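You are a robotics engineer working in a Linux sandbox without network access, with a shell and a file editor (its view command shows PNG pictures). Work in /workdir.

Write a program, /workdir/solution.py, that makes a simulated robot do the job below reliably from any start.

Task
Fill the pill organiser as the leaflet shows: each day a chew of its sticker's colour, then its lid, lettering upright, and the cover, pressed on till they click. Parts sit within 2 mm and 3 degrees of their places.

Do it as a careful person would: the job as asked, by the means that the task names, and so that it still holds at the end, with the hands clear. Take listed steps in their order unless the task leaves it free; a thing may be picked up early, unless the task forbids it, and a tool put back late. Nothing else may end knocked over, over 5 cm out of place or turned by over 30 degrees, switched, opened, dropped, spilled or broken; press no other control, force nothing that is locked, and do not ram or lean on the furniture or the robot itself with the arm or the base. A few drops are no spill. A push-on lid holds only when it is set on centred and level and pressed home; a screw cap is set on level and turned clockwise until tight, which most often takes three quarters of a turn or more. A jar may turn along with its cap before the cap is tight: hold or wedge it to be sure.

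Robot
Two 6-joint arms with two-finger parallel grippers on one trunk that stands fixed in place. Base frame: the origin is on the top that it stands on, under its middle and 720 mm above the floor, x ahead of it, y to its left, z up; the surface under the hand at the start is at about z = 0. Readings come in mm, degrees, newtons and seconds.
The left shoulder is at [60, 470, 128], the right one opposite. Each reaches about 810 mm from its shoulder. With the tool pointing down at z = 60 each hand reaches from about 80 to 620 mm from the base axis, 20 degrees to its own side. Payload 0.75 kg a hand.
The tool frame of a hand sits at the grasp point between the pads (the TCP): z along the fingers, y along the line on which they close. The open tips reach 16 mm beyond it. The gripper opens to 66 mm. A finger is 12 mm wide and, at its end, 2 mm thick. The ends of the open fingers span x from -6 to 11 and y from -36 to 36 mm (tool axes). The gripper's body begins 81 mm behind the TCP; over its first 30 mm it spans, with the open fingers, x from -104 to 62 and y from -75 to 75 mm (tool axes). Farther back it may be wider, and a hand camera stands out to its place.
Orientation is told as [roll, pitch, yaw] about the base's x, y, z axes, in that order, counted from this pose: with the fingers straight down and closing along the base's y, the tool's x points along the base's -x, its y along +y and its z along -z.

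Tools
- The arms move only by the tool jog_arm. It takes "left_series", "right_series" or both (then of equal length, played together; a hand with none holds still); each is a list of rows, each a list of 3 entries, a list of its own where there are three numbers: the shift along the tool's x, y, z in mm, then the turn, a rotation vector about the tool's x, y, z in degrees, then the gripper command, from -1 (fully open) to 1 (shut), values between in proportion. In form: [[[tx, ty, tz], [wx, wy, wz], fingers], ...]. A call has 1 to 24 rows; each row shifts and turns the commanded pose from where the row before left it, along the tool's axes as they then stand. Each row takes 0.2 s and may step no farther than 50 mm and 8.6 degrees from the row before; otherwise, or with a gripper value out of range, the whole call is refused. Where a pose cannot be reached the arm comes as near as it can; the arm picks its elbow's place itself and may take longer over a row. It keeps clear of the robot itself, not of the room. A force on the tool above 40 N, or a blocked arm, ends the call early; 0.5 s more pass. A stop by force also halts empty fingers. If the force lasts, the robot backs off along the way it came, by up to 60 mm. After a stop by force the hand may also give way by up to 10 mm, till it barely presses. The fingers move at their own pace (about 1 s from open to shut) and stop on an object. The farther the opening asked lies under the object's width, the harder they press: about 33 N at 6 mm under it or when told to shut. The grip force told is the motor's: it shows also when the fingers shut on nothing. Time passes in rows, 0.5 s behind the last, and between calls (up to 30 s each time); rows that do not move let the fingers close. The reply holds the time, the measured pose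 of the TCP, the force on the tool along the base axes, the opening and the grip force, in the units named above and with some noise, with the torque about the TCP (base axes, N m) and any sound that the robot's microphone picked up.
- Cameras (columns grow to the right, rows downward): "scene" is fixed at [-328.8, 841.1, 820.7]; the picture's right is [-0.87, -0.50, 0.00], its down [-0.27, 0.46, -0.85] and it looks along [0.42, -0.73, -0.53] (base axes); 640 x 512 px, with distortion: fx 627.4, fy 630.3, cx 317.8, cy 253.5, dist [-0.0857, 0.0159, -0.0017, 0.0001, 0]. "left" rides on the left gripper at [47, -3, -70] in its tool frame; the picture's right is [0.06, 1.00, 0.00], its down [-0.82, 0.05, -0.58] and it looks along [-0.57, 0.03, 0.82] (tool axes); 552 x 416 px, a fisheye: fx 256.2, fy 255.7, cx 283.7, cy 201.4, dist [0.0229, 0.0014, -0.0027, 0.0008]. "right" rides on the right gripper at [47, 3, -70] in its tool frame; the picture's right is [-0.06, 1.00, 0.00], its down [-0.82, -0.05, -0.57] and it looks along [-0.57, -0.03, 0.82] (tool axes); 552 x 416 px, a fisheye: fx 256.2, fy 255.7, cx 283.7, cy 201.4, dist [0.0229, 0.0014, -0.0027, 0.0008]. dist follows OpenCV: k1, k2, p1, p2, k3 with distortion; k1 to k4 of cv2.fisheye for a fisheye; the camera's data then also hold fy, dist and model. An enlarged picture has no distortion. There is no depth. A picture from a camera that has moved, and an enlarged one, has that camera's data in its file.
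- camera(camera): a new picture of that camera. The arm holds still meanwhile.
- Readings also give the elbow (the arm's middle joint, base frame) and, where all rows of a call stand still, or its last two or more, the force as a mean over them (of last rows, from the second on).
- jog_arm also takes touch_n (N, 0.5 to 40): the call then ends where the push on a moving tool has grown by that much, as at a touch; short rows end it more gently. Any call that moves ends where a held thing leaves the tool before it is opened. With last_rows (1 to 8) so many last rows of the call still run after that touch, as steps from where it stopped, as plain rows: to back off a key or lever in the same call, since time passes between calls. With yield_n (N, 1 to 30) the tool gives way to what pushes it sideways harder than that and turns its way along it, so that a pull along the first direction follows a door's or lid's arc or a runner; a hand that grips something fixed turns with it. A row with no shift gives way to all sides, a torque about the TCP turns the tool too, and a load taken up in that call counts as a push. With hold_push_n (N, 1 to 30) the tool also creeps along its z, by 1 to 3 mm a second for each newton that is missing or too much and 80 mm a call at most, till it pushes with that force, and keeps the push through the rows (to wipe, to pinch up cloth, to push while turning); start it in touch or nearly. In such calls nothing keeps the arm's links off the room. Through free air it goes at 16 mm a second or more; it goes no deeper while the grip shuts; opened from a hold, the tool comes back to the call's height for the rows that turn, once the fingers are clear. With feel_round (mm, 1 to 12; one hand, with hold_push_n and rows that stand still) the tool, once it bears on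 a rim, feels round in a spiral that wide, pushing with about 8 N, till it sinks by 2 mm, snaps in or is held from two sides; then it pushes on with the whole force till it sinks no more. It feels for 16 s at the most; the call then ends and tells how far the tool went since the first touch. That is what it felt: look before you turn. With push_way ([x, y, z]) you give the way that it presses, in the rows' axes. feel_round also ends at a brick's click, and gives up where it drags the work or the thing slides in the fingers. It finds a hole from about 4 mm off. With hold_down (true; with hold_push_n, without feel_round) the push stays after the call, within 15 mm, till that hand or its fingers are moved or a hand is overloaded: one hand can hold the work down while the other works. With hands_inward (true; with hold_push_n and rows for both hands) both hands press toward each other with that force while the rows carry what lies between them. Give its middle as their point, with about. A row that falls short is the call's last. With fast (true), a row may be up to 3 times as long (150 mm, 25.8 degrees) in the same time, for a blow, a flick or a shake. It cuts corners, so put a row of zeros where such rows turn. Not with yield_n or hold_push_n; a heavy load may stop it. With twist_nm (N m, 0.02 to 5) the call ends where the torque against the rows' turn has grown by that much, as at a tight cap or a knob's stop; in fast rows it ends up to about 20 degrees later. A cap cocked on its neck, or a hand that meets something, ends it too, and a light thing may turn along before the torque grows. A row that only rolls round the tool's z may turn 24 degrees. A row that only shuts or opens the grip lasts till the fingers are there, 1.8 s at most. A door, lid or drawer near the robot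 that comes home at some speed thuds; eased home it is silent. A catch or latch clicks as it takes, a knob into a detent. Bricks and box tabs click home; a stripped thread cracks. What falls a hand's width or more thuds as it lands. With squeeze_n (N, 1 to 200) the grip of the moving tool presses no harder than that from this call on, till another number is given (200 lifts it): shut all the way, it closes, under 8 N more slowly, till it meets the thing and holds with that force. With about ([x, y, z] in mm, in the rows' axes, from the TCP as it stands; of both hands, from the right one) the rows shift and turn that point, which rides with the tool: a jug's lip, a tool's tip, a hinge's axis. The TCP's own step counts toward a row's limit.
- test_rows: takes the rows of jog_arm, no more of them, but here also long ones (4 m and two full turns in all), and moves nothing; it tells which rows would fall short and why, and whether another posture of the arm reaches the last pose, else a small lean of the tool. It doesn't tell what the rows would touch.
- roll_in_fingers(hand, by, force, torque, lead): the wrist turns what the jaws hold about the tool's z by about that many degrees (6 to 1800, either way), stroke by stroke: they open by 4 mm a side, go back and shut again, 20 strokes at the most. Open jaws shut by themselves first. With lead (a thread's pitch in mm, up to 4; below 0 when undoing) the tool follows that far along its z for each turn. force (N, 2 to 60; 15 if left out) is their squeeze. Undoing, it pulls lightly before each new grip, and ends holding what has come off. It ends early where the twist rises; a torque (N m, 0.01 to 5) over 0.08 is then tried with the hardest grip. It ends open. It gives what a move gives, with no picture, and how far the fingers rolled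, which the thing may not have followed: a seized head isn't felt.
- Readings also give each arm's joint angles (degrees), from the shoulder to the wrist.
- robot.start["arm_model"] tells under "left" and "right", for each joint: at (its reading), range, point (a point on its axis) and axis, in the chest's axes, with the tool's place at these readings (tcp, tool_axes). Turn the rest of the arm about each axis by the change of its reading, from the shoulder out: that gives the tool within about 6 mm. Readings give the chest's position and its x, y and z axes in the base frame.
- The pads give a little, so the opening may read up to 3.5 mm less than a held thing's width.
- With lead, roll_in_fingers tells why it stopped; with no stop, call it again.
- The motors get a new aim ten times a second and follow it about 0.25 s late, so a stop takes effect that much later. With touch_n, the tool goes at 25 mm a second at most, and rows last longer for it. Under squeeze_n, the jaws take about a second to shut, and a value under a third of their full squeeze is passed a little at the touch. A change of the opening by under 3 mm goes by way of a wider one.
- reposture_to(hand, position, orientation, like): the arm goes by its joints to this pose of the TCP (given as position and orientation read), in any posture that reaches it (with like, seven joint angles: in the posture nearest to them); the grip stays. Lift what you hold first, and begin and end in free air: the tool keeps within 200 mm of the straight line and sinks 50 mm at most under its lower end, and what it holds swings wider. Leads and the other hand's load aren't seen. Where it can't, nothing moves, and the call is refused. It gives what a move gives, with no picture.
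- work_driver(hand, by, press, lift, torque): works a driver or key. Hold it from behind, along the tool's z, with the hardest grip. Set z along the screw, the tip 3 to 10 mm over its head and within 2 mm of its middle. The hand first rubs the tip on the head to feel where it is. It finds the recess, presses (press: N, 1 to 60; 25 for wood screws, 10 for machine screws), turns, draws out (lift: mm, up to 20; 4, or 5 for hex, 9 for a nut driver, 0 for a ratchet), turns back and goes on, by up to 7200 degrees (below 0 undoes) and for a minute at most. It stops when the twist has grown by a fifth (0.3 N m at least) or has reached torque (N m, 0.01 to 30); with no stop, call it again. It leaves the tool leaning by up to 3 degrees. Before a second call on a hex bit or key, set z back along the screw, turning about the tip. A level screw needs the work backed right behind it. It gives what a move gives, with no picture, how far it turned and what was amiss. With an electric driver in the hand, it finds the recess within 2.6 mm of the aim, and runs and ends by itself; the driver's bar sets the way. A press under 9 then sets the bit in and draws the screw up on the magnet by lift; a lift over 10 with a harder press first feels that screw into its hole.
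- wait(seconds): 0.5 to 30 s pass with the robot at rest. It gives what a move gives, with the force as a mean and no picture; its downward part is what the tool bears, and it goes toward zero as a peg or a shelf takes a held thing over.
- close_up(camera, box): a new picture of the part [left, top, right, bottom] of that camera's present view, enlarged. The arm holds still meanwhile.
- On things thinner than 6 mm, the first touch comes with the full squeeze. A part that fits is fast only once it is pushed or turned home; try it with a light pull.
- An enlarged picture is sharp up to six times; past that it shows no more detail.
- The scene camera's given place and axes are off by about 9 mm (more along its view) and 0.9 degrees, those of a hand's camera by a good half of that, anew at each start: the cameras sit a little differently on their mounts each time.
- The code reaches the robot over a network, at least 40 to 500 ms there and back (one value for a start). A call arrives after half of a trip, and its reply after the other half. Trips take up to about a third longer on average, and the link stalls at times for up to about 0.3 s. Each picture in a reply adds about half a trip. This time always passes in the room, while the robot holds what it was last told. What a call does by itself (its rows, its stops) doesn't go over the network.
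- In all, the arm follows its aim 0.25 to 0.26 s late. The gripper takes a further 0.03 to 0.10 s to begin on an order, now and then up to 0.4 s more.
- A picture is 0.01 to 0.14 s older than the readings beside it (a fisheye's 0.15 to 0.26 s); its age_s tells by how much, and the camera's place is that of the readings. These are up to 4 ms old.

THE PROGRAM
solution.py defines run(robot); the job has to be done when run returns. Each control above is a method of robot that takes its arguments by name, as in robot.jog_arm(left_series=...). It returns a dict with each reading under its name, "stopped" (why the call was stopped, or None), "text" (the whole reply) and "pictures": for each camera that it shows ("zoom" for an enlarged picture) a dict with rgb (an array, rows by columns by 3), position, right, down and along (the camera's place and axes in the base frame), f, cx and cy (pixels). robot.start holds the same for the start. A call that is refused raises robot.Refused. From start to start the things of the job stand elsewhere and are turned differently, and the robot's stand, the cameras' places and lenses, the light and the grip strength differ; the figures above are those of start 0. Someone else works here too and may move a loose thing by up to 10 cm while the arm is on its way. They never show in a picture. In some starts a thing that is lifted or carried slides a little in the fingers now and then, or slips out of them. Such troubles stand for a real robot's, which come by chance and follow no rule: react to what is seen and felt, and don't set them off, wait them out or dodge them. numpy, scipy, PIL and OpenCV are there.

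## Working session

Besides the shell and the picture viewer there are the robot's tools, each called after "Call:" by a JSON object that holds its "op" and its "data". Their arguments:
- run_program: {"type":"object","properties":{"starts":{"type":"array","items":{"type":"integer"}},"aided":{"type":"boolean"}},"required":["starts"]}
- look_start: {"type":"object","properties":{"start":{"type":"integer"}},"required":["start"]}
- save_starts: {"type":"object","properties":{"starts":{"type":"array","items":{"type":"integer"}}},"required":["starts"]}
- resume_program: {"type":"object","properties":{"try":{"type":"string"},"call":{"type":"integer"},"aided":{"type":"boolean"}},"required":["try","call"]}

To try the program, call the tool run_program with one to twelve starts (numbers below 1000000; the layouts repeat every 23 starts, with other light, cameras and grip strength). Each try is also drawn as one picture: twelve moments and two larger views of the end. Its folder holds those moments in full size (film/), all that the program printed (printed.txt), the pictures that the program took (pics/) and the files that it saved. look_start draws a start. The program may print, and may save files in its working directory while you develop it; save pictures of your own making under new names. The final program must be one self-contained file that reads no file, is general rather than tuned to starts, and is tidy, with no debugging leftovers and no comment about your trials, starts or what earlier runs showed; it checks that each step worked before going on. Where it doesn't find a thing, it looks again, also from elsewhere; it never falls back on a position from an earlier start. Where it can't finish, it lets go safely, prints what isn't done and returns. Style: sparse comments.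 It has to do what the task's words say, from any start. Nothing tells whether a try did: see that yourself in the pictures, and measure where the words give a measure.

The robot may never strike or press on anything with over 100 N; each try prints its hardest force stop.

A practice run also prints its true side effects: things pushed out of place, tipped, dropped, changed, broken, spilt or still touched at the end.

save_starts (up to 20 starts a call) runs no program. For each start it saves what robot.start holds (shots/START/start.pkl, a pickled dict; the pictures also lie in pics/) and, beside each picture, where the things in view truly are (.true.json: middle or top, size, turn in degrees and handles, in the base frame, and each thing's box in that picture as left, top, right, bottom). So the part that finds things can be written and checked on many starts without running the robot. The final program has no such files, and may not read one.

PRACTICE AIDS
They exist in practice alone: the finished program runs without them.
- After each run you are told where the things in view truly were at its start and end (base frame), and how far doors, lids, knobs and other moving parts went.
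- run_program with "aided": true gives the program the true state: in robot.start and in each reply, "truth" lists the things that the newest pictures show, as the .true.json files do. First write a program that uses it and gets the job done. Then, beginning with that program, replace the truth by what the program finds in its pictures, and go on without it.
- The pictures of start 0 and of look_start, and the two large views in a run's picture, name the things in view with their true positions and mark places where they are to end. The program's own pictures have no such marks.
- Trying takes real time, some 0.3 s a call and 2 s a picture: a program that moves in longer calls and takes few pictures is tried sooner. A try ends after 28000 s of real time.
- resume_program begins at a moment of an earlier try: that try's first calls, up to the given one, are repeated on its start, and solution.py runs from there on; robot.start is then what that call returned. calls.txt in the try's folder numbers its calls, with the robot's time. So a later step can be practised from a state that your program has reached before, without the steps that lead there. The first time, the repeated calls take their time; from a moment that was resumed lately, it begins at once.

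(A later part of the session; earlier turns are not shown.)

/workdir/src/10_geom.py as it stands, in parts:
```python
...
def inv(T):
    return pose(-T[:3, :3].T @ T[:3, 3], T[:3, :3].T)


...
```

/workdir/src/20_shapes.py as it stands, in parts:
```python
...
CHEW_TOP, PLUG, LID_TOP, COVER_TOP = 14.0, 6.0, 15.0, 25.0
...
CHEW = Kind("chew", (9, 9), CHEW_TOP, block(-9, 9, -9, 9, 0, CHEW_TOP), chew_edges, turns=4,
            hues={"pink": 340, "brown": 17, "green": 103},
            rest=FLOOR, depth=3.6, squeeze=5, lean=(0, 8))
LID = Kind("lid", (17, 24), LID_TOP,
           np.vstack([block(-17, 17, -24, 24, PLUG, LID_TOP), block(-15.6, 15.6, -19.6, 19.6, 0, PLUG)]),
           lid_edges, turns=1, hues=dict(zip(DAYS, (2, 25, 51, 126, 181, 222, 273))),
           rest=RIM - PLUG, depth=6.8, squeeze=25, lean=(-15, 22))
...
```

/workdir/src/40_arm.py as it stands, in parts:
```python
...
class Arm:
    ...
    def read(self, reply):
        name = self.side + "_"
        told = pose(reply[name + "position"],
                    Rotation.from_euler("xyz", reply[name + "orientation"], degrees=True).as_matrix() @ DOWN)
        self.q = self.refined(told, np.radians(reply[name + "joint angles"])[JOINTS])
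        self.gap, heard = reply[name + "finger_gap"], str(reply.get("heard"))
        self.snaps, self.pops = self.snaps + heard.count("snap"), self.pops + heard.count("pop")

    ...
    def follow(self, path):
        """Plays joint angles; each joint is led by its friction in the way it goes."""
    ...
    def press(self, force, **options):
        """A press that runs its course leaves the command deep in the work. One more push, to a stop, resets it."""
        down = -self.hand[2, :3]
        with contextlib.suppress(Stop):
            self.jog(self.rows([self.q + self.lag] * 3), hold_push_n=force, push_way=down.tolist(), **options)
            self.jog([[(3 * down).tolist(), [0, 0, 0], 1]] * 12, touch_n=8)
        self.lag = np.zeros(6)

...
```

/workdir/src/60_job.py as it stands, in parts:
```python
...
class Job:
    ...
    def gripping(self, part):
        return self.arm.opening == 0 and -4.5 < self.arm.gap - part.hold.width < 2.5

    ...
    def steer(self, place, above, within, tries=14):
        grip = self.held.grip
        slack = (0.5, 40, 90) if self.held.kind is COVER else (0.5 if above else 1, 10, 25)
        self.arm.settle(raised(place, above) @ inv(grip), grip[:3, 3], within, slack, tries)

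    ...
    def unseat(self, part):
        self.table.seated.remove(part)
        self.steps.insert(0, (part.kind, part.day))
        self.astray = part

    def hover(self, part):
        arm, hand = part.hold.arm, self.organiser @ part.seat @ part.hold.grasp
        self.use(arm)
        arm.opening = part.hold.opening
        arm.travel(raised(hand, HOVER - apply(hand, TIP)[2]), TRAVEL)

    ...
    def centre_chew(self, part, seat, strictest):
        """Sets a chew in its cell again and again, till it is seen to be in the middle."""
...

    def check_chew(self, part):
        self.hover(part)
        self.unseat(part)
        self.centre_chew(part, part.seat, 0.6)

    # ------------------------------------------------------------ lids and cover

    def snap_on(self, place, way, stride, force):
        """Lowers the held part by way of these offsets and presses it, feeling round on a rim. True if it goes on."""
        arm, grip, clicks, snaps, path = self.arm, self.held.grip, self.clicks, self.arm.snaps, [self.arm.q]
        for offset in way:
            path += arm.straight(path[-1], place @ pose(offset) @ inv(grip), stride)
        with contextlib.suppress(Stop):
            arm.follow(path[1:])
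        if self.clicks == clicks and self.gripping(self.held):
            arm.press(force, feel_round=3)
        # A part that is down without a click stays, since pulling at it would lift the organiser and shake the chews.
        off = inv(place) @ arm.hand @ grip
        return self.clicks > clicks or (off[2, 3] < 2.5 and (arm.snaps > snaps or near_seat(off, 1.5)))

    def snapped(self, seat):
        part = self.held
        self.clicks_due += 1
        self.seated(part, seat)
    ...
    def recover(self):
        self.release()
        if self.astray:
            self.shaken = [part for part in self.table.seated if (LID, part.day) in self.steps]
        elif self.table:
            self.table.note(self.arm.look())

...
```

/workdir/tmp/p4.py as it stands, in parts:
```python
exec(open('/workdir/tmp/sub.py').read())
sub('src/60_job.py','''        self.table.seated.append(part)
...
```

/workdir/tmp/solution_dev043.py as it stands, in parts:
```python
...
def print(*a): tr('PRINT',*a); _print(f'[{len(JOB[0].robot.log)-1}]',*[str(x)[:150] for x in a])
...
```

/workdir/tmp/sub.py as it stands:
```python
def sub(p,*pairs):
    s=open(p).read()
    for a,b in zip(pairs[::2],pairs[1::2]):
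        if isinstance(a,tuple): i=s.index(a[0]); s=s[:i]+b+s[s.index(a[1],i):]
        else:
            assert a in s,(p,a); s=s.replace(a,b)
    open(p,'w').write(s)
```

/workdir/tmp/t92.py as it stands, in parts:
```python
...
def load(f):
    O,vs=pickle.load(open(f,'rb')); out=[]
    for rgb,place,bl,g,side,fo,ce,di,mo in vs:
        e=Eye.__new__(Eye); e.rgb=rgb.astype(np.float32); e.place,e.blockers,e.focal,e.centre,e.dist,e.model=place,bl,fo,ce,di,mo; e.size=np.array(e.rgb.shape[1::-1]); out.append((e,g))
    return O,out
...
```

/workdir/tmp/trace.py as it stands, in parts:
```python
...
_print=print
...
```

```bash
cd /workdir; cat src/40_arm.py; cat tmp/mk.sh; cat tmp/e2.py; cat tmp/t107.py
```

```text
# ---------------------------------------------------------------- arms

JOINTS = [0, 1, 3, 4, 5, 6]
FRICTION = np.array([0.15, 0.65, 0.3, 0.17, 0.18, 0.22]) * DEG
JUDDER = np.array([0.04, 0.1, 0.12, 0.08, 0.1, 0.12]) * DEG
# What is learnt of an arm: joint offsets, sag of four joints, errors of the camera's mount and of the foot.
ARM_DOUBT = np.r_[np.array([1.2, 1.2, 1.5, 2, 2, 2]) * DEG, [0.002, 0.003, 0.01, 0.01],
                  spread(0.2, 0.4), spread(1.5, 0.15)]


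class Arm:
    def __init__(self, robot, side):
        self.robot, self.side = robot, side
        start = robot.start
        model, chest = start["arm_model"][side], pose(start["chest position"], square_up(start["chest axes"]))
        self.zero = np.radians(model["at"])[JOINTS]
        self.limits = np.radians(model["range"])[JOINTS]
        self.points = apply(chest, model["point"])[JOINTS]
        self.axes = unit(np.array(model["axis"])[JOINTS] @ chest[:3, :3].T)
        self.tool = chest @ pose(model["tcp"], square_up(model["tool_axes"]))
        self.shoulder, self.wall = self.points[1], np.inf
        self.errors = np.zeros(len(ARM_DOUBT))
        self.lag, self.friction = np.zeros(6), FRICTION
        self.opening, self.white, self.snaps, self.pops = 66.0, np.ones(3, np.float32), 0, 0
        self.read(start)
        self.lens = Eye(start["pictures"][side])
        self.mount = self.told_mount = inv(self.chain(self.q)[0]) @ self.lens.place
        self.fingers_seen = 0.0

    def find_fingers(self, wide):
        """Corrects the camera's mount by where it sees the fingers, if they stand out better than before."""
        def fit(eye, guess, sigma, reach):
            return Fit(eye, lambda _: finger_edges(self.gap), guess, spread(sigma, 0.2), reach, TIP, blockers=eye.blockers[:0])

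        guesses = [inv(self.told_mount) @ pose((0, 0, z)) for z in range(-21, 22, 3)]
        rough = max((fit(wide, guess, 4, 14) for guess in guesses), key=lambda fit: fit.share)
        fine = fit(self.look(apply(self.hand, [(4, -45, 16), (4, 45, 16), (4, 0, -10)])), rough.pose, 2, 2)
        if fine.share > self.fingers_seen:
            self.mount, self.fingers_seen = inv(fine.pose), fine.share

    def chain(self, q):
        """The tool's pose for these joint angles, and each joint's axis and place."""
        R, t, axes, points = np.eye(3), np.zeros(3), [], []
        for axis, point, angle in zip(self.axes, self.points, q - self.zero):
            axes.append(R @ axis)
            points.append(R @ point + t)
            r = turn(axis * angle)
            t, R = t + R @ (point - r @ point), R @ r
        return pose(t, R) @ self.tool, np.array(axes), np.array(points)

    def true(self, q, errors=None):
        """Where the hand really is when the joints read q."""
        errors = self.errors if errors is None else errors
        T, axes, points = self.chain(q)
        weights = [(2, 6, points[1:3].mean(0)), (3, 8, points[2:5:2].mean(0)), (5, 10, (points[4] + T[:3, 3]) / 2)]
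        load = np.zeros(6)
        for joints, newtons, at in weights:
            arm = at - points[:joints]
            load[:joints] += newtons / 1000 * (arm[:, 0] * axes[:joints, 1] - arm[:, 1] * axes[:joints, 0])
        return step(errors[16:]) @ self.chain(q + errors[:6] + np.r_[0, errors[6:10], 0] * load)[0]

    def jacobian(self, q, point):
        _, axes, points = self.chain(q)
        return np.vstack([np.cross(axes, point - points).T, axes.T])

    def solve(self, target, q, model=None):
        q = np.array(q)
        for _ in range(25):
            T = (model or self.true)(q)
            miss = np.r_[target[:3, 3] - T[:3, 3], unstep(target @ inv(T))[3:]]
            if np.abs(miss * [1, 1, 1, 200, 200, 200]).max() < 0.02:
                return q
            change = np.linalg.solve(self.jacobian(q, T[:3, 3]) + 1e-9 * np.eye(6), miss)
            q += change * min(1, 0.35 / np.abs(change).max())
            q[2] = max(q[2], 0.01)
        return None

    def posture(self, target, elbow=12 * DEG):
        wrist = apply(target, (0, 0, -200)) - self.shoulder
        if np.linalg.norm(wrist) > 625:
            return None
        bend = 2 * np.arccos(min(np.linalg.norm(wrist) / 606, 0.97))
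        rise = np.arctan2(wrist[2], np.hypot(*wrist[:2]))
        swing = np.arctan2(wrist[1], wrist[0]) * np.sign(self.axes[0, 2])
        q = np.array([swing, 79 * DEG - rise - bend / 2, bend, 0, np.pi / 2 + rise - bend / 2, 0])
        rest = inv(self.chain(q)[0]) @ target
        q[5] = heading(rest) * np.sign(self.axes[5] @ self.tool[:3, 2])
        q = self.solve(target, q)
        if q is None:
            return None
        q[5] = wrap(q[5])
        inside = (q > self.limits[:, 0] + 4 * DEG).all() and (q < self.limits[:, 1] - 4 * DEG).all()
        return q if inside and q[2] > elbow and abs(q[3]) < 80 * DEG else None

    def read(self, reply):
        name = self.side + "_"
        told = pose(reply[name + "position"],
                    Rotation.from_euler("xyz", reply[name + "orientation"], degrees=True).as_matrix() @ DOWN)
        self.q = self.refined(told, np.radians(reply[name + "joint angles"])[JOINTS])
        self.gap, heard = reply[name + "finger_gap"], str(reply.get("heard"))
        self.snaps, self.pops = self.snaps + heard.count("snap"), self.pops + heard.count("pop")

    def refined(self, told, q):
        """Joint angles made finer by the told pose, which has more digits."""
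        T = self.chain(q)[0]
        weight = 1 / spread(0.07, 0.04)
        J = self.jacobian(q, T[:3, 3]) * weight[:, None]
        miss = np.r_[told[:3, 3] - T[:3, 3], unstep(told @ inv(T))[3:]] * weight
        return q + np.linalg.solve(J.T @ J + np.eye(6) / (0.3 * DEG) ** 2, J.T @ miss)

    @property
    def hand(self):
        return self.true(self.q)

    def camera(self, q=None, errors=None):
        errors = self.errors if errors is None else errors
        slant = pose(TIP) @ step(errors[10:16]) @ pose(-TIP)
        return self.true(self.q if q is None else q, errors) @ slant @ self.mount

    def rows(self, commands):
        poses = [self.chain(q)[0] for q in [self.q + self.lag] + commands]
        steps = [unstep(inv(a) @ b) for a, b in zip(poses, poses[1:])]
        return [[v[:3].tolist(), np.degrees(v[3:]).tolist(), 1 - self.opening / 33] for v in steps]

    def jog(self, rows, **options):
        try:
            reply = self.robot.jog_arm(**{self.side + "_series": rows}, **options)
        except self.robot.Refused as refusal:
            raise Trouble(f"a move of the {self.side} arm was refused: {refusal}") from refusal
        self.read(reply)
        if reply["stopped"]:
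            self.lag = np.zeros(6)
            raise Stop(f"the {self.side} arm was stopped: {reply['stopped']}")

    def follow(self, path):
        """Plays joint angles; each joint is led by its friction in the way it goes."""
        for first in range(0, len(path), 24):
            start, last, lead, commands = self.q, self.q, self.lag, []
            for q in path[first:first + 24]:
                going = np.abs(q - last) > 0.015 * DEG
                lead, last = np.where(going, np.sign(q - last) * self.friction, lead), np.where(going, q, last)
                commands.append(last + lead)
            self.jog(self.rows(commands))
            self.note_lag(start, lead, commands[-1], 1.0)

    def nudge(self, q):
        """A small move. Half of the lead is taken back at its end, so that no joint creeps on later."""
        start, going = self.q, np.abs(q - self.q) > 0.015 * DEG
        q, lead = np.where(going, q, start), np.where(going, np.sign(q - start) * self.friction, self.lag)
        self.jog(self.rows([q + lead] * 3 + [q + lead / 2] * 2))
        short = np.clip((q - self.q) * np.sign(lead), -0.3 * DEG, 0.3 * DEG)
        self.friction = np.clip(self.friction + 0.15 * short * going, 0.4 * FRICTION, 1.6 * FRICTION)
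        self.note_lag(start, lead, q + lead / 2, 0.5)

    def note_lag(self, start, lead, command, share):
        slid = (self.q - start) * np.sign(lead) > 0.1 * DEG
        stuck = np.clip(command - self.q, -self.friction, self.friction)
        self.lag = np.where(slid, share * np.sign(lead) * self.friction, stuck)

    def straight(self, q, target, stride):
        start = self.true(q)
        swing = unstep(inv(start) @ target)[3:]
        count = int(max(np.linalg.norm(target[:3, 3] - start[:3, 3]) / stride, np.linalg.norm(swing) / (6 * DEG))) + 1
        path = []
        for share in np.arange(1, count + 1) / count:
            q = self.solve(pose(start[:3, 3] + share * (target[:3, 3] - start[:3, 3]),
                                start[:3, :3] @ turn(swing * share)), q)
            if q is None:
                raise Trouble(f"the {self.side} arm does not reach")
            path.append(q)
        return path

    def sweep(self, q, goal):
        poses = [self.chain(q + (goal - q) * s)[0] for s in np.linspace(0, 1, 9)]
        steps = np.array([unstep(inv(a) @ b) for a, b in zip(poses, poses[1:])])
        count = int(8 * max(np.linalg.norm(steps[:, :3], axis=1).max() / 36,
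                            np.linalg.norm(steps[:, 3:], axis=1).max() / (6.5 * DEG))) + 1
        return [q + (goal - q) * k / count for k in range(1, count + 1)]

    def run(self, path):
        if path:
            before = path[-2] if len(path) > 1 else self.q
            self.follow(path[:-1] + [before + (path[-1] - before) * share for share in (0.6, 0.87, 0.97, 1)])

    def move(self, target, stride=20):
        self.run(self.straight(self.q, target, stride))

    def route(self, target, height):
        """The way up to the tips' travelling height and across, and the way down to the target."""
        goal = self.posture(target, 4 * DEG)
        if goal is None:
            raise Trouble(f"the {self.side} arm does not reach")
        up, down = self.ascent(self.q, height), self.ascent(goal, height)
        out, back = ([path[-1]] + (self.aside(path[-1]) if np.abs(up[-1] - down[-1]).max() > 25 * DEG else [])
                     for path in (up, down))
        across = [self.ascent(q, height)[-1] for q in self.sweep(out[-1], back[-1])]
        return up[1:] + out[1:] + across + back[-2::-1], down[-2::-1]

    def ascent(self, q, height, stride=24):
        """Rises; at full stretch the hand also draws in toward the shoulder, and close to the shoulder it draws out."""
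        path = [q]
        while (lack := height - apply(T := self.true(path[-1]), TIP)[2]) > 1:
            inward, elbow = unit(np.r_[(self.shoulder - T[:3, 3])[:2], 0]), path[-1][2]
            cramped = np.linalg.norm((self.shoulder - apply(T, (0, 0, -70)))[:2]) < 200
            for pull in (-0.6,) * int(cramped) + (0, 0.25, 0.5, 0.85):
                q = self.solve(pose(inward * pull * stride + (0, 0, min(lack, stride))) @ T, path[-1])
                if q is not None and q[2] > min(14 * DEG, elbow - stride * DEG / 24) and abs(q[2] - elbow) < 15 * DEG:
                    break
            else:
                break
            path.append(q)
        return path

    def aside(self, q):
        """The shortest way to where the hand has room to turn, clear of the shoulder, the trunk and the wall."""
        hand = self.true(q)
        shifts = np.array(sorted(plan_grid((0, 0), 200, 20, 0).reshape(-1, 3), key=np.linalg.norm))
        tool, wrist = ((apply(hand, (0, 0, -back)) + shifts)[:, :2] for back in (0, 200))
        roomy = ((np.linalg.norm(tool - self.shoulder[:2], axis=1) > 232) & (tool[:, 0] > self.shoulder[0])
                 & (np.linalg.norm([tool, wrist], axis=2).min(0) > 182)
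                 & (tool[:, 1] * np.sign(self.shoulder[1]) < self.wall - 200))
        for shift in [] if roomy[0] else shifts[roomy][:60]:
            with contextlib.suppress(Trouble):
                return self.straight(q, pose(shift) @ hand, 24)
        return []

    def travel(self, target, height, descend=True):
        across, down = self.route(target, height)
        self.run(across + down * descend)

    def lift(self, height):
        slow = self.ascent(self.q, min(height, apply(self.hand, TIP)[2] + 14), 3)
        self.run(slow[1:] + self.ascent(slow[-1], height)[1:])

    def can_travel(self, target, height):
        try:
            path = sum(self.route(target, height), [])
        except Trouble:
            return False
        rows = self.rows(path[::-(len(path) // 24 + 1)][::-1])
        return "short" not in self.robot.test_rows(**{self.side + "_series": rows})["text"]

    def settle(self, target, point=TIP, within=0.7, slack=(0.8, 15, 25), tries=10):
        """Nudges the fewest joints that bring the point of the hand to its place in the target pose.

        slack weighs an error in height, a radian of tilt and a radian of yaw against a mm sideways.
        """
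        weight = np.r_[1, 1, slack[0], slack[1], slack[1], slack[2]]
        for k in range(tries + 1):
            hand = self.hand
            at = apply(hand, point)
            miss = np.r_[apply(target, point) - at, unstep(target @ inv(hand))[3:]] * weight
            there = np.linalg.norm(miss) < within
            if (there and k) or k == tries:
                return np.linalg.norm(miss)
            J, choices = self.jacobian(self.q, at) * weight[:, None], []
            for used in list(itertools.product((0, 1), repeat=6))[1:]:
                part = J * used
                change = np.linalg.solve(part.T @ part + 3 ** 2 * np.eye(6), part.T @ miss)
                judder = JUDDER * np.where(change * self.lag > 0, 0.7, 1.2) * np.linalg.norm(part, axis=0)
                choices.append((np.sum((miss - J @ change) ** 2) + np.sum(judder ** 2), change))
            change = min(choices, key=lambda choice: choice[0])[1]
            reach = np.abs(J @ change / weight * [1, 1, 1, 250, 250, 250]).max()
            self.nudge(self.q + change * (0 if there else min(0.9, 15 / reach)))

    def fingers(self, opening, squeeze=None):
        self.opening = float(np.clip(opening, 0, 66))
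        self.jog(self.rows([self.q + self.lag] * 2), **({"squeeze_n": squeeze} if squeeze else {}))

    def press(self, force, **options):
        """A press that runs its course leaves the command deep in the work. One more push, to a stop, resets it."""
        down = -self.hand[2, :3]
        with contextlib.suppress(Stop):
            self.jog(self.rows([self.q + self.lag] * 3), hold_push_n=force, push_way=down.tolist(), **options)
            self.jog([[(3 * down).tolist(), [0, 0, 0], 1]] * 12, touch_n=8)
        self.lag = np.zeros(6)

    def look(self, points=None):
        if points is None:
            eye = Eye(self.robot.camera(camera=self.side)["pictures"][self.side])
        else:
            at = self.lens.project(apply(inv(self.camera()), points))
            low, high = np.maximum(at.min(0), (60, 0)), np.minimum(at.max(0), self.lens.size - (60, 0))
            half = np.clip((high - low).max() / 2, 45, 150)
            middle = np.clip((low + high) / 2, half, self.lens.size - half)
            box = [int(v) for v in np.r_[middle - half, middle + half]]
            eye = Eye(self.robot.close_up(camera=self.side, box=box)["pictures"]["zoom"])
        eye.rgb /= self.white
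        eye.arm, eye.q, eye.place = self, self.q, self.camera()
        eye.blockers = carried(inv(eye.place) @ self.hand, finger_solids(self.gap), 0.7)
        return eye


#!/bin/bash
# usage: mk.sh experiment.py  -> solution.py
cd /workdir; for f in src/*.py; do cat $f; done > solution.py; cat tmp/dev.py "$@" >> solution.py; python3 -m py_compile solution.py
def SETUP(job): job.steps=[(CHEW,0),(CHEW,6),(LID,1),(LID,5),(COVER,3)]
def gauge(s,tag):
    out=[]
    for p in [p for p in s.table.seated if p.kind is CHEW]:
        s.hover(p); v=[]
        for k in range(2):
            try:
                o,off=s.inspect(p,p.seat); d=inv(flat(CELL_X,cell_y(p.day),FLOOR))@p.seat@off; v.append((*d[:2,3],wrap(heading(d)/DEG,90)))
            except Trouble as t: pass
        out.append(f'{p.day}:'+(' '.join(f'{x:.2f}' for x in np.mean(v,0)) if v else '?'))
    _print(tag,*out)
_att0=Job.attempt; DID=[]
def attempt(s,kind,day):
    if kind is COVER and not DID: DID.append(1); gauge(s,'before')
    r=_att0(s,kind,day)
    if kind is COVER and not s.steps:
        L=s.robot.log; _print([round(r['clock']-L[i-1][2].get('clock',0),1) for i,(n,k,r) in enumerate(L) if 'hold_push_n' in k]); gauge(s,'after ')
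    return r
Job.attempt=attempt
import pickle,glob,sys,numpy as np,re
for d in sorted(sum([glob.glob(f'runs/{p}*/log.pkl') for p in sys.argv[1:]],[])):
    L=pickle.load(open(d,'rb')); out=[]
    for i,(n,k,r) in enumerate(L):
        if 'hold_push_n' in k:
            s='right' if 'right_series' in k else 'left'; dt=r['clock']-L[i-1][2].get('clock',0)
            w=r.get(f'the {s} tool went since the first touch'); b=L[i-1][2]
            mv=np.round(np.array(r[s+'_position'])-b[s+'_position'],1)
            if len(out)<2 or dt>2.6: out.append(f"{s[0]}{k['hold_push_n']} {dt:.1f} {' '.join(map(str,mv))} F{' '.join(str(round(x)) for x in b[s+'_contact_force'])}")
    print(d[5:17],' | '.join(out))
```

```bash
cd /workdir; sed -n 318,356p src/60_job.py; python3 tmp/t107.py 063; cat tmp/trace.py; cat tmp/full.py; cat tmp/dev.py; cat tmp/t108.py; ls runs | tail -30
```

```text
    def hover(self, part):
        arm, hand = part.hold.arm, self.organiser @ part.seat @ part.hold.grasp
        self.use(arm)
        arm.opening = part.hold.opening
        arm.travel(raised(hand, HOVER - apply(hand, TIP)[2]), TRAVEL)

    def inspect(self, part, seat):
        """The organiser's pose, and that of the released part as seen from its seat."""
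        eye = self.arm.look(surroundings(self.organiser, seat))
        organiser = self.sight_organiser(eye, self.organiser)
        if organiser is None:
            raise Trouble("the organiser is not seen well enough")
        seen = inv(eye.place) @ organiser
        blockers = np.vstack([eye.blockers, carried(seen, WALLS[:-1], 0.3), *self.seated_lids(seen, 2.5, part)])
        reach = 8 if part.kind is CHEW else 2.5
        found = self.recognise(eye, part, organiser @ seat, spread((3, 3, 0.2), (0.4, 0.4, 4)), reach, blockers)
        if found is None:
            raise Trouble(f"the {part} is not seen in its place")
        if part.kind is CHEW:
            found = to_floor(part, found, organiser @ seat, eye.place)
        off = inv(organiser @ seat) @ found
        return organiser, flat(*apply(off, part.kind.pivot)[:2], 0, heading(off))

    # ------------------------------------------------------------ chews

    def tip_height(self, organiser):
        return apply(inv(organiser) @ self.arm.hand, TIP)[2]

    def touch_down(self, seat, organiser):
        arm, part, heights = self.arm, self.held, [np.inf]
        for _ in range(3):
            self.steer(organiser @ seat, 0, 0.8, 1)
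            organiser = self.sight(seat, organiser)
            heights.append((inv(organiser @ seat) @ arm.hand @ part.grip)[2, 3])
            blocked = heights[-2] - 0.4 < heights[-1] < 2.5
            if heights[-1] < 0 or blocked:
                part.grip = inv(arm.hand) @ to_floor(part, arm.hand @ part.grip, organiser @ seat, arm.camera())
            if heights[-1] < 1 or blocked:
063_start111 r15 1.8 -0.4 0.6 -1.6 F0 1 4 | r15 1.7 0.4 0.4 -1.2 F1 -1 6 | r20 5.9 -0.2 1.2 -3.6 F-7 -8 0
063_start112 r15 2.2 0.7 1.2 -1.1 F-5 -7 2 | r15 1.9 0.4 0.1 -2.0 F0 0 4 | r20 5.4 1.0 1.4 -0.9 F-3 -6 3
063_start114 r15 2.6 -0.8 -0.3 -4.5 F-4 -6 5 | r15 1.7 0.0 0.3 -2.0 F0 1 4 | r20 9.3 1.0 1.3 -2.3 F-5 -9 0
063_start115 r15 2.9 -1.1 -0.7 -5.4 F1 2 3 | r15 1.8 -0.7 -0.8 -4.2 F0 1 4 | r20 8.7 0.8 0.9 -2.5 F-5 -8 0
063_start116 r15 2.2 0.6 0.1 -2.4 F-7 -10 0 | r15 2.0 0.2 0.1 -3.3 F0 1 6 | r20 8.5 1.6 2.5 -2.9 F-2 -2 1
063_start117 r15 18.1 -0.5 -0.4 -9.2 F-8 -14 -1 | r15 1.9 0.2 0.8 -1.2 F-5 -6 3 | r20 7.9 -0.3 0.4 -0.7 F-2 -3 3
063_start118 r15 2.1 -0.2 -0.7 -5.7 F0 1 4 | r15 1.9 0.3 -0.5 -3.9 F0 1 3 | r20 9.7 -2.3 -0.5 -2.8 F-7 -11 2
# development wrapper: writes trace.txt and overlays, prints little
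import resource
_run=run; TR=[]; EYES=[]; JOB=[]; STOP_AFTER=None; DIAG=True
def tr(*a): TR.append(f'[{len(JOB[0].robot.log)-1 if JOB else 0}] '+' '.join(str(x) for x in a))
_print=print
def print(*a): tr('PRINT',*a); _print(f'[{len(JOB[0].robot.log)-1}]',*[str(x)[:150] for x in a])
_Fi=Fit.__init__
def _fi(s,eye,shape,guess,*a,**k):
    _Fi(s,eye,shape,guess,*a,**k); s.guess=guess; eye.__dict__.setdefault('fits',{})[getattr(shape,'__name__','')]=s
Fit.__init__=_fi
_look=Arm.look
def _lk(s,*a):
    if JOB[0].table: flush()
    e=_look(s,*a); e.n=len(s.robot.log)-1; EYES.append(e); return e
def flush():
    for e in EYES: cv2.imwrite(f'o{e.n:04d}.jpg',draw(e,getattr(e,'fits',{}).values(),str(e.n))[...,::-1])
    EYES.clear(); open('trace.txt','w').write('\n'.join(TR)+'\n')
Arm.look=_lk
def wrapm(cls,name,after):
    f=getattr(cls,name)
    def g(s,*a,**k):
        r=f(s,*a,**k); after(s,r,*a,**k); return r
    setattr(cls,name,g)
def truths(job,key):
    for n,k,r in job.robot.log[::-1]:
        if r.get('truth') and n in('camera','close_up'): return [t for t in r['truth'] if key in t['name']]
    return []
def ftxt(f): return 'none' if f is None else f'{f.share:.2f} {f.count} {vec(pose(-f.pivot)@inv(f.guess)@f.pose@pose(f.pivot))}'
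wrapm(Job,'measure',lambda s,r,eye,part,*a,**k:tr('  measure',part,ftxt(r)))
wrapm(Lettering,'match',lambda s,r,eye,guess,*a:tr('  letter',f'{r[1]:.2f}',vec(pose((0,0,-s.top))@inv(guess)@r[0]@pose((0,0,s.top)))))
wrapm(Job,'sight_organiser',lambda s,r,eye,*a,**k:tr('  org',r is not None,ftxt(eye.fits['organiser_edges'])))
wrapm(Job,'sight',lambda s,r,seat,*a,**k:tr('  on seat',vec(inv(r@seat)@s.arm.hand@s.held.grip)))
wrapm(Arm,'settle',lambda s,r,*a,**k:tr('  settle',round(r,2)))
wrapm(Planner,'plan',lambda s,r,*a:tr('PLAN',r[0],r[1].arm.side,(r[1].across,round(r[1].tilt)),vec(r[2])[[0,1,5]],'->',vec(r[3])[[0,1,2,5]]))
wrapm(Arm,'can_travel',lambda s,r,*a:r or tr('  REFUSED',s.side,s.robot.log[-1][2]['text'][:120].replace('\n',' ')))
wrapm(Job,'still_there',lambda s,r,part:r or tr('  MOVED',part,part in s.table.parts,vec(part.place)[[0,1,5]]))
wrapm(Job,'grip',lambda s,r,part:tr('  grip',part,s.arm.gap,vec(part.hold.grasp@part.grip)))
wrapm(Job,'survey',lambda s,r:tr('SURVEY',vec(s.organiser),s.table.colours,[(str(p),*[int(v) for v in p.place[:2,3]],round(float(p.weight),2)) for p in s.table.parts]))
RES=[]
wrapm(Arm,'find_fingers',lambda s,r,e:tr('  FINGERS',s.side,round(s.fingers_seen,2),vec(inv(s.told_mount)@s.mount)))
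_fg=Arm.fingers
def _fing(s,*a,**k):
    h=s.hand; r=_fg(s,*a,**k); tr('  fingers',round(s.opening,1),'gap',s.gap,'moved',vec(pose(-TIP)@inv(h)@s.hand@pose(TIP)),'elbow',int(s.q[2]/DEG)); return r
Arm.fingers=_fing
_rec=Job.recover; NREC=[0]; MAXREC=5
def _recover(s):
    NREC[0]+=1
    if NREC[0]>MAXREC: raise KeyboardInterrupt('too many troubles')
    _rec(s)
Job.recover=_recover
_tour=Job.tour; NT=[0]; MAXT=4
def _tr(s,*a):
    NT[0]+=1; tr('TOUR',NT[0])
    if NT[0]>MAXT: raise KeyboardInterrupt('too many tours')
    return _tour(s,*a)
Job.tour=_tr
def _insp(s,r,part,seat):
    day=round(3-seat[1,3]/PITCH); up=s.tip_height(r[0])>40
    o=truths(s,'pill org'); t=''; r=r[1]
    if o:
        O=flat(*o[0]['centre'][:2],0,(o[0]['yaw']+90)*DEG); c=apply(O@seat,(0,0,0))
        ts=sorted(truths(s,part.kind.name),key=lambda t:np.hypot(*(t['centre'][:2]-c[:2])))
        if ts: t=f"truth {(np.array(ts[0]['centre'])-[*c[:2],0])@(O@seat)[:3,:3]} yaw {wrap(ts[0]['yaw']-o[0]['yaw'],90):.0f} tilt {ts[0].get('tilt')}"
    tr('SEEN' if up else '  seen',part,day,None if r is None else vec(r),t); RES.append(f"{part.kind.name[0] if up else 'i'}{day}:"+('?' if r is None else f"{np.hypot(*r[:2,3]):.1f}/{abs(heading(r))/DEG:.1f}"))
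wrapm(Job,'inspect',_insp)
def _att(s,r,part,seat):
    day=round(3-seat[1,3]/PITCH); tr('DONE',part.kind.name,day)
wrapm(Job,'seated',_att)
wrapm(Job,'examine',lambda s,r,part,spot:tr('EXAMINE',part,spot,None if r is None else vec(r),[(t['name'],t['centre'],t.get('tilt')) for t in truths(s,part.kind.name) if np.linalg.norm(t['centre']-spot)<40]))
wrapm(Job,'close_in',lambda s,r,part:tr('  close_in',vec(part.place)))
wrapm(Job,'put_down',lambda s,r,place:tr('PUT DOWN',vec(place)))
wrapm(Job,'reach_in',lambda s,r,*a:tr('REACHED IN',round(s.tip_height(r[0]),1)))
wrapm(Planner,'righting',lambda s,r,part:tr('RIGHTING',r.arm.side,r.width,r.opening,vec(part.place@r.grasp@pose(TIP,DOWN)),'turns',laid(part.kind,inv(r.grasp))[1]))
_ms=match_silhouettes
def match_silhouettes(kind,views,*a):
    r=_ms(kind,views,*a); tr('  silhouettes',len(views),round(r[1],2)); return r
_tf=to_floor
def to_floor(part,found,seat,cam):
    r=_tf(part,found,seat,cam); tr('  to_floor',round((inv(seat)@found)[2,3],1),round(part.lettering.scale,3)); return r
_ji=Job.__init__
def _jinit(s,r): _ji(s,r); JOB.append(s); SETUP(s)
Job.__init__=_jinit
def SETUP(job): pass
_work=Job.work
def work(s):
    try: _work(s)
    except Impasse: raise
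    except Exception: _print(traceback.format_exc()[-600:]); raise
Job.work=work
def run(robot):
    R=Rec(robot)
    def hook(n,k,r):
        if r.get('stopped') or r.get('heard'): tr('  EVENT',r.get('heard'),str(r.get('stopped'))[:130])
    R.hook=hook; t0=time.time()
    try: _run(R)
    except BaseException: _print(traceback.format_exc()[-400:])
    finally:
        _print(' '.join(r for r in RES if r[0] in 'ci' or '?' in r),'left',len(JOB[0].steps),'calls',len(R.log),'clock',[r['clock'] for _,_,r in R.log if 'clock' in r][-1],'real',int(time.time()-t0),'MB',resource.getrusage(0).ru_maxrss//1024)
        flush()
        R.save()
wrapm(Planner,'overview',lambda s,r,p:tr('OVERVIEW',vec(inv(p.place)@r@pose(p.hold.arm.mount[:3,3],DOWN)),round(strain(p.hold.arm,r),1)))
wrapm(Job,'cover_there',lambda s,r,part:tr('COVER THERE',r,vec(part.place)))
wrapm(Job,'snap_on',lambda s,r,place,*a:tr('  SNAP',r,s.held,vec(inv(place)@s.arm.hand@s.held.grip)))
wrapm(Job,'push_home',lambda s,r,part:tr('PUSHED',part,s.clicks,s.clicks_due))
_ce=cover_ends
def cover_ends(eye,place):
    r=_ce(eye,place); tr('  ends',[int(v) for v in r]); return r
MAXREC=12; MAXT=8
import pickle,time,traceback
np.set_printoptions(precision=1,suppress=True,linewidth=200)
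def draw(eye,fits,text='',z=1):
    im=eye.rgb*min(3,200/max(np.percentile(eye.rgb,98),1))
    im=np.ascontiguousarray(cv2.resize(im.clip(0,255).astype(np.uint8),None,fx=z,fy=z,interpolation=cv2.INTER_CUBIC))
    for f in fits:
        if not f.count: continue
        at=(eye.project(apply(f.pose,f.edges[:,:3]))+.5)*z-.5
        for p,a in zip(at,f.agree): cv2.circle(im,(int(p[0]*16),int(p[1]*16)),14,(0,255,0) if a else (255,0,0),-1,cv2.LINE_AA,4)
    cv2.putText(im,text,(4,16),0,.5,(255,255,0),1,cv2.LINE_AA)
    return im
def vec(T): return unstep(T)/np.r_[1,1,1,DEG,DEG,DEG]
class Rec:
    def __init__(s,robot):
        s.r=robot; s.start=robot.start; s.log=[('start',{},robot.start)]; s.Refused=robot.Refused; s.hook=None
    def __getattr__(s,n):
        def f(**k):
            t=time.time()
            r=getattr(s.r,n)(**k); r['_dt']=time.time()-t; s.log.append((n,k,{**r,'pictures':{c:{**p,'rgb':cv2.imencode('.png',p['rgb'])[1]} for c,p in (r.get('pictures') or {}).items()}}))
            if s.hook: s.hook(n,k,r)
            return r
        return f
    def save(s): pickle.dump(s.log,open('log.pkl','wb'))
src=open('/workdir/tmp/rp3.py').read()
head,tail=src.split('R=Replay(')
exec(head)
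if sys.argv[1][:3]=='063': exec(open('tmp/e2.py').read())
np.set_printoptions(precision=2,suppress=True,linewidth=200)
ON=[None]
_jog=Arm.jog
def mk(name):
    f=getattr(Arm,name)
    def g(s,x):
        q0,lag=s.q,s.lag; goal=x if name=='nudge' else x[-1]; f(s,x)
        if ON[0] is not None:
            job=JOB[0]; off=inv(job.organiser@ON[0])@s.hand@job.held.grip
            _print(' ',len(s.robot.log)-1,name[:3],'want',np.degrees(goal-q0)[[0,1,2,4]],'got',np.degrees(s.q-q0)[[0,1,2,4]],'lag',np.degrees(lag)[[1,2,4]],'fr',np.degrees(s.friction)[[1,2,4]],'off',off[:3,3])
    setattr(Arm,name,g)
mk('nudge'); mk('follow')
_sl=Job.seat_lid; _pr=Arm.press; N=[0]
def sl(s,seat):
    ON[0]=seat; _print('lid',s.arm.side,np.degrees(s.arm.q).round()); _sl(s,seat); ON[0]=None; N[0]+=1
    if N[0]>=int(sys.argv[2]): raise Done
def pr(s,*a,**k): ON[0]=None; _pr(s,*a,**k)
Job.seat_lid=sl; Arm.press=pr
sys.argv[2:]=[sys.argv[2]]
exec('R=Replay('+tail.replace('sys.argv[2]','"XXXX"'))
056_start103
056_start104
056_start105
056_start106
056_start107
056_start108
056_start109
056_start110
057_start111
057_start112
057_start113
057_start114
057_start115
057_start116
057_start117
057_start118
057_start119
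057_start120
058_start119
059_start116
060_start119
061_start119
062_start119
063_start111
063_start112
063_start114
063_start115
063_start116
063_start117
063_start118
```

```bash
cd /workdir; timeout 500 python3 tmp/t108.py 063_start117 2 2>&1 | tail -30; grep -n "SNAP\|on seat" runs/063_start117/trace.txt | tail -12; grep -n "PLUG\b.*=" src/20_shapes.py
```

```text
lid right [  3.  13. 116.  -7.  57. -64.]
  142 fol want [ 56.25  29.34 -58.6   18.66] got [ 56.11  29.65 -59.16  19.04] lag [-0.29  0.03 -0.1 ] fr [0.58 0.3  0.17] off [ 0.83  2.74 12.74]
  144 fol want [-0.15 -0.66  1.56 -1.49] got [-0.07 -0.41  2.06 -1.93] lag [ 0.58  0.3  -0.17] fr [0.58 0.3  0.17] off [1.05 0.02 3.52]
  145 nud want [ 0.   -0.41  0.   -0.07] got [-0.02 -0.57  0.41 -0.39] lag [-0.58  0.3  -0.17] fr [0.56 0.3  0.13] off [ 0.29 -0.37  7.11]
  146 fol want [-0.06  0.64 -0.14 -0.25] got [-0.2   0.22 -0.33 -0.19] lag [-0.28  0.15 -0.06] fr [0.56 0.3  0.13] off [-0.98  1.62  7.07]
lid right [ 67.  10. 119.   2.  53. -23.]
  165 fol want [-14.74  14.16 -31.35  17.06] got [-14.8   14.33 -31.59  17.32] lag [0.27 0.13 0.09] fr [0.54 0.3  0.17] off [-0.19 -0.06 12.8 ]
  167 fol want [ 0.14  0.09  0.68 -0.89] got [ 0.1   0.14  1.   -1.32] lag [ 0.54  0.3  -0.17] fr [0.54 0.3  0.17] off [ 0.57 -0.28  6.4 ]
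  168 nud want [ 0.   -0.18  0.    0.  ] got [ 0.06 -0.05  0.12  0.12] lag [ 0.54  0.3  -0.17] fr [0.56 0.3  0.17] off [ 2.1  -0.08  6.26]
  169 nud want [ 0.   -0.19  0.   -0.25] got [-0.01 -0.03 -0.01 -0.17] lag [-0.4   0.15 -0.17] fr [0.58 0.3  0.18] off [1.41 0.34 6.56]
  170 nud want [ 0.   -0.15  0.   -0.08] got [ 0.02 -0.18 -0.04 -0.2 ] lag [-0.44  0.09 -0.09] fr [0.58 0.3  0.17] off [0.36 1.14 8.19]
  171 fol want [-0.02  0.75  0.19 -0.43] got [-0.02  0.64  0.35 -0.48] lag [-0.29  0.09 -0.08] fr [0.58 0.3  0.17] off [1.43 0.51 1.47]
063_start117 175 243 MB 107 398 views 17
36:[70]   on seat [ 1.1  0.2  1.  -0.2 -0.8 -0.2]
41:[80]   on seat [ 0.3 -0.4  0.9 -0.4 -1.2  0.3]
67:[114]   on seat [ 1.7 -1.8 33.2 -0.9  0.6 -0.5]
70:[116]   on seat [-1.4 -2.1  7.1 -1.2  0.3 -0.3]
75:[120]   on seat [ 0.4  0.1  0.1 -0.9 -0.8 -0.2]
95:[143]   on seat [ 1.2  2.2  9.7  0.5 -1.  -0. ]
98:[147]   SNAP True Tuesday lid [-1.   0.7 -2.2 -0.1  1.8 -0. ]
113:[166]   on seat [-1.2 -1.  12.4 -0.6  0.3 -0.1]
116:[172]   SNAP True Saturday lid [-0.4  0.   0.4  0.1  0.2  0.1]
161:[218]   on seat [ 0.1 -1.9 36.7  0.8  0.1  0.3]
163:[220]   on seat [-0.4  3.  27.4  0.3  0.3 -0.1]
167:[228]   SNAP True clear cover [-1.5 -1.   0.7  0.4  0.5 -0.1]
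9:CHEW_TOP, PLUG, LID_TOP, COVER_TOP = 14.0, 6.0, 15.0, 25.0
200:           rest=RIM - PLUG, depth=6.8, squeeze=25, lean=(-15, 22))
```

```bash
cd /workdir; cat > tmp/t109.py <<'EOF'
import pickle,glob,sys,numpy as np,re
rows=[]
for d in sorted(sum([glob.glob(f'runs/{p}*/log.pkl') for p in sys.argv[1:]],[])):
    L=pickle.load(open(d,'rb')); out=[]
    for i,(n,k,r) in enumerate(L):
        if k.get('hold_push_n')==15:
            s='right' if 'right_series' in k else 'left'; dt=r['clock']-L[i-1][2].get('clock',0)
            b=L[i-1][2]
            mv=np.array(r[s+'_position'])-b[s+'_position']
            out.append(f"{dt:.1f}/{mv[2]:.0f}")
    print(d[5:17],' '.join(out))
EOF
timeout 550 python3 tmp/t109.py 056 055
```

```text
055_start100 1.8/-3 3.5/-4 47.2/-3 1.9/-1
056_start101 2.0/-4 1.9/-2 1.9/-2 1.8/-1 1.8/-1 3.5/-2 1.8/-1 2.0/-1
056_start102 2.2/-1 1.4/-1 1.9/-4 1.6/-1 1.8/-4 1.7/-1 2.1/-1
056_start103 3.2/-1 1.9/-2 2.1/-3 1.9/-1 1.9/-3 1.8/-1 1.8/-2
056_start104 8.9/-6 2.3/-4 2.1/-1 2.1/-3 2.5/-1 2.0/-1 2.0/-2
056_start105 2.9/-1 1.7/-1 1.9/-2 2.2/-1 1.8/-2 2.1/-1 1.6/-2
056_start106 3.1/-1 1.8/-0 1.9/-4 2.4/-1 1.8/-2 1.8/-2 2.0/-1
056_start107 2.1/-5 3.6/-1 2.0/-4 1.7/-2 1.8/-1 1.8/-2 1.7/-1
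056_start108 4.2/-2 1.9/-1 2.1/-1 2.0/-1 1.9/-1 2.0/-2 1.9/-2
056_start109 7.6/-7 2.0/-2 1.9/-1 1.9/-2 2.0/-2 2.8/-4 2.0/-2
056_start110 2.5/-1 1.6/-1 1.8/-2 1.8/-3 1.7/-2 1.7/-2 1.6/-1
```

```bash
cd /workdir; cp -r src old/src063; cat > tmp/ed.py <<'EOF'
exec(open('tmp/sub.py').read())
sub('src/40_arm.py','''        self.gap, heard = reply[name + "finger_gap"], str(reply.get("heard"))
''','''        self.gap, self.clock, heard = reply[name + "finger_gap"], reply["clock"], str(reply.get("heard"))
''')
sub('src/60_job.py','''    def check_chew(self, part):
        self.hover(part)
        self.unseat(part)
        self.centre_chew(part, part.seat, 0.6)
''','''    def check_chew(self, part):
        if (LID, part.day) in self.steps:
            self.hover(part)
            self.unseat(part)
            self.centre_chew(part, part.seat, 0.6)
''','''            arm.follow(path[1:])
        if self.clicks == clicks and self.gripping(self.held):
            arm.press(force, feel_round=3)
''','''            arm.follow(path[1:])
            if self.held.kind is LID and (inv(place) @ arm.hand @ grip)[2, 3] > PLUG - 1.5:
                self.steer(place, PLUG - 2, 0.9, 4)
        began = arm.clock
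        if self.clicks == clicks and self.gripping(self.held):
            arm.press(force, feel_round=3)
        if arm.clock > began + 3.5:
            # A part that had to be felt for goes in with a jolt.
            self.shaken = list(self.table.seated)
''','''            self.shaken = [part for part in self.table.seated if (LID, part.day) in self.steps]
''','''            self.shaken = list(self.table.seated)
''')
EOF
python3 tmp/ed.py; sed -n 305,318p src/60_job.py
cat > tmp/e3.py <<'EOF'
def SETUP(job): job.steps=[(CHEW,1),(CHEW,6),(LID,0),(LID,1),(LID,2)]
_so=Job.snap_on
def snap_on(s,place,*a):
    n=len(s.robot.log); r=_so(s,place,*a); L=s.robot.log
    _print('snap',r,[('P' if 'hold_push_n' in k else 'T' if 'touch_n' in k else 'j')+f"{x['clock']-L[n+i-1][2].get('clock',0):.1f}"+('*' if 'snap' in str(x.get('heard')) else '') for i,(_,k,x) in enumerate(L[n:])],bool(s.shaken))
    if len(s.steps)==3: s.shaken=list(s.table.seated)
    return r
Job.snap_on=snap_on
EOF
tmp/mk.sh tmp/trace.py tmp/full.py tmp/e3.py
```

```text
        part.place, part.weight = flat(*part.place[:2, 3], 0, heading(part.place)), 1.0
        self.table.parts.append(part)
        self.astray = None

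    def seated(self, part, seat):
        part.seat, part.place, part.day = seat, self.organiser @ seat, self.steps.pop(0)[1]
        self.table.seated.append(part)
        self.held = self.astray = None

    def unseat(self, part):
        self.table.seated.remove(part)
        self.steps.insert(0, (part.kind, part.day))
        self.astray = part
```

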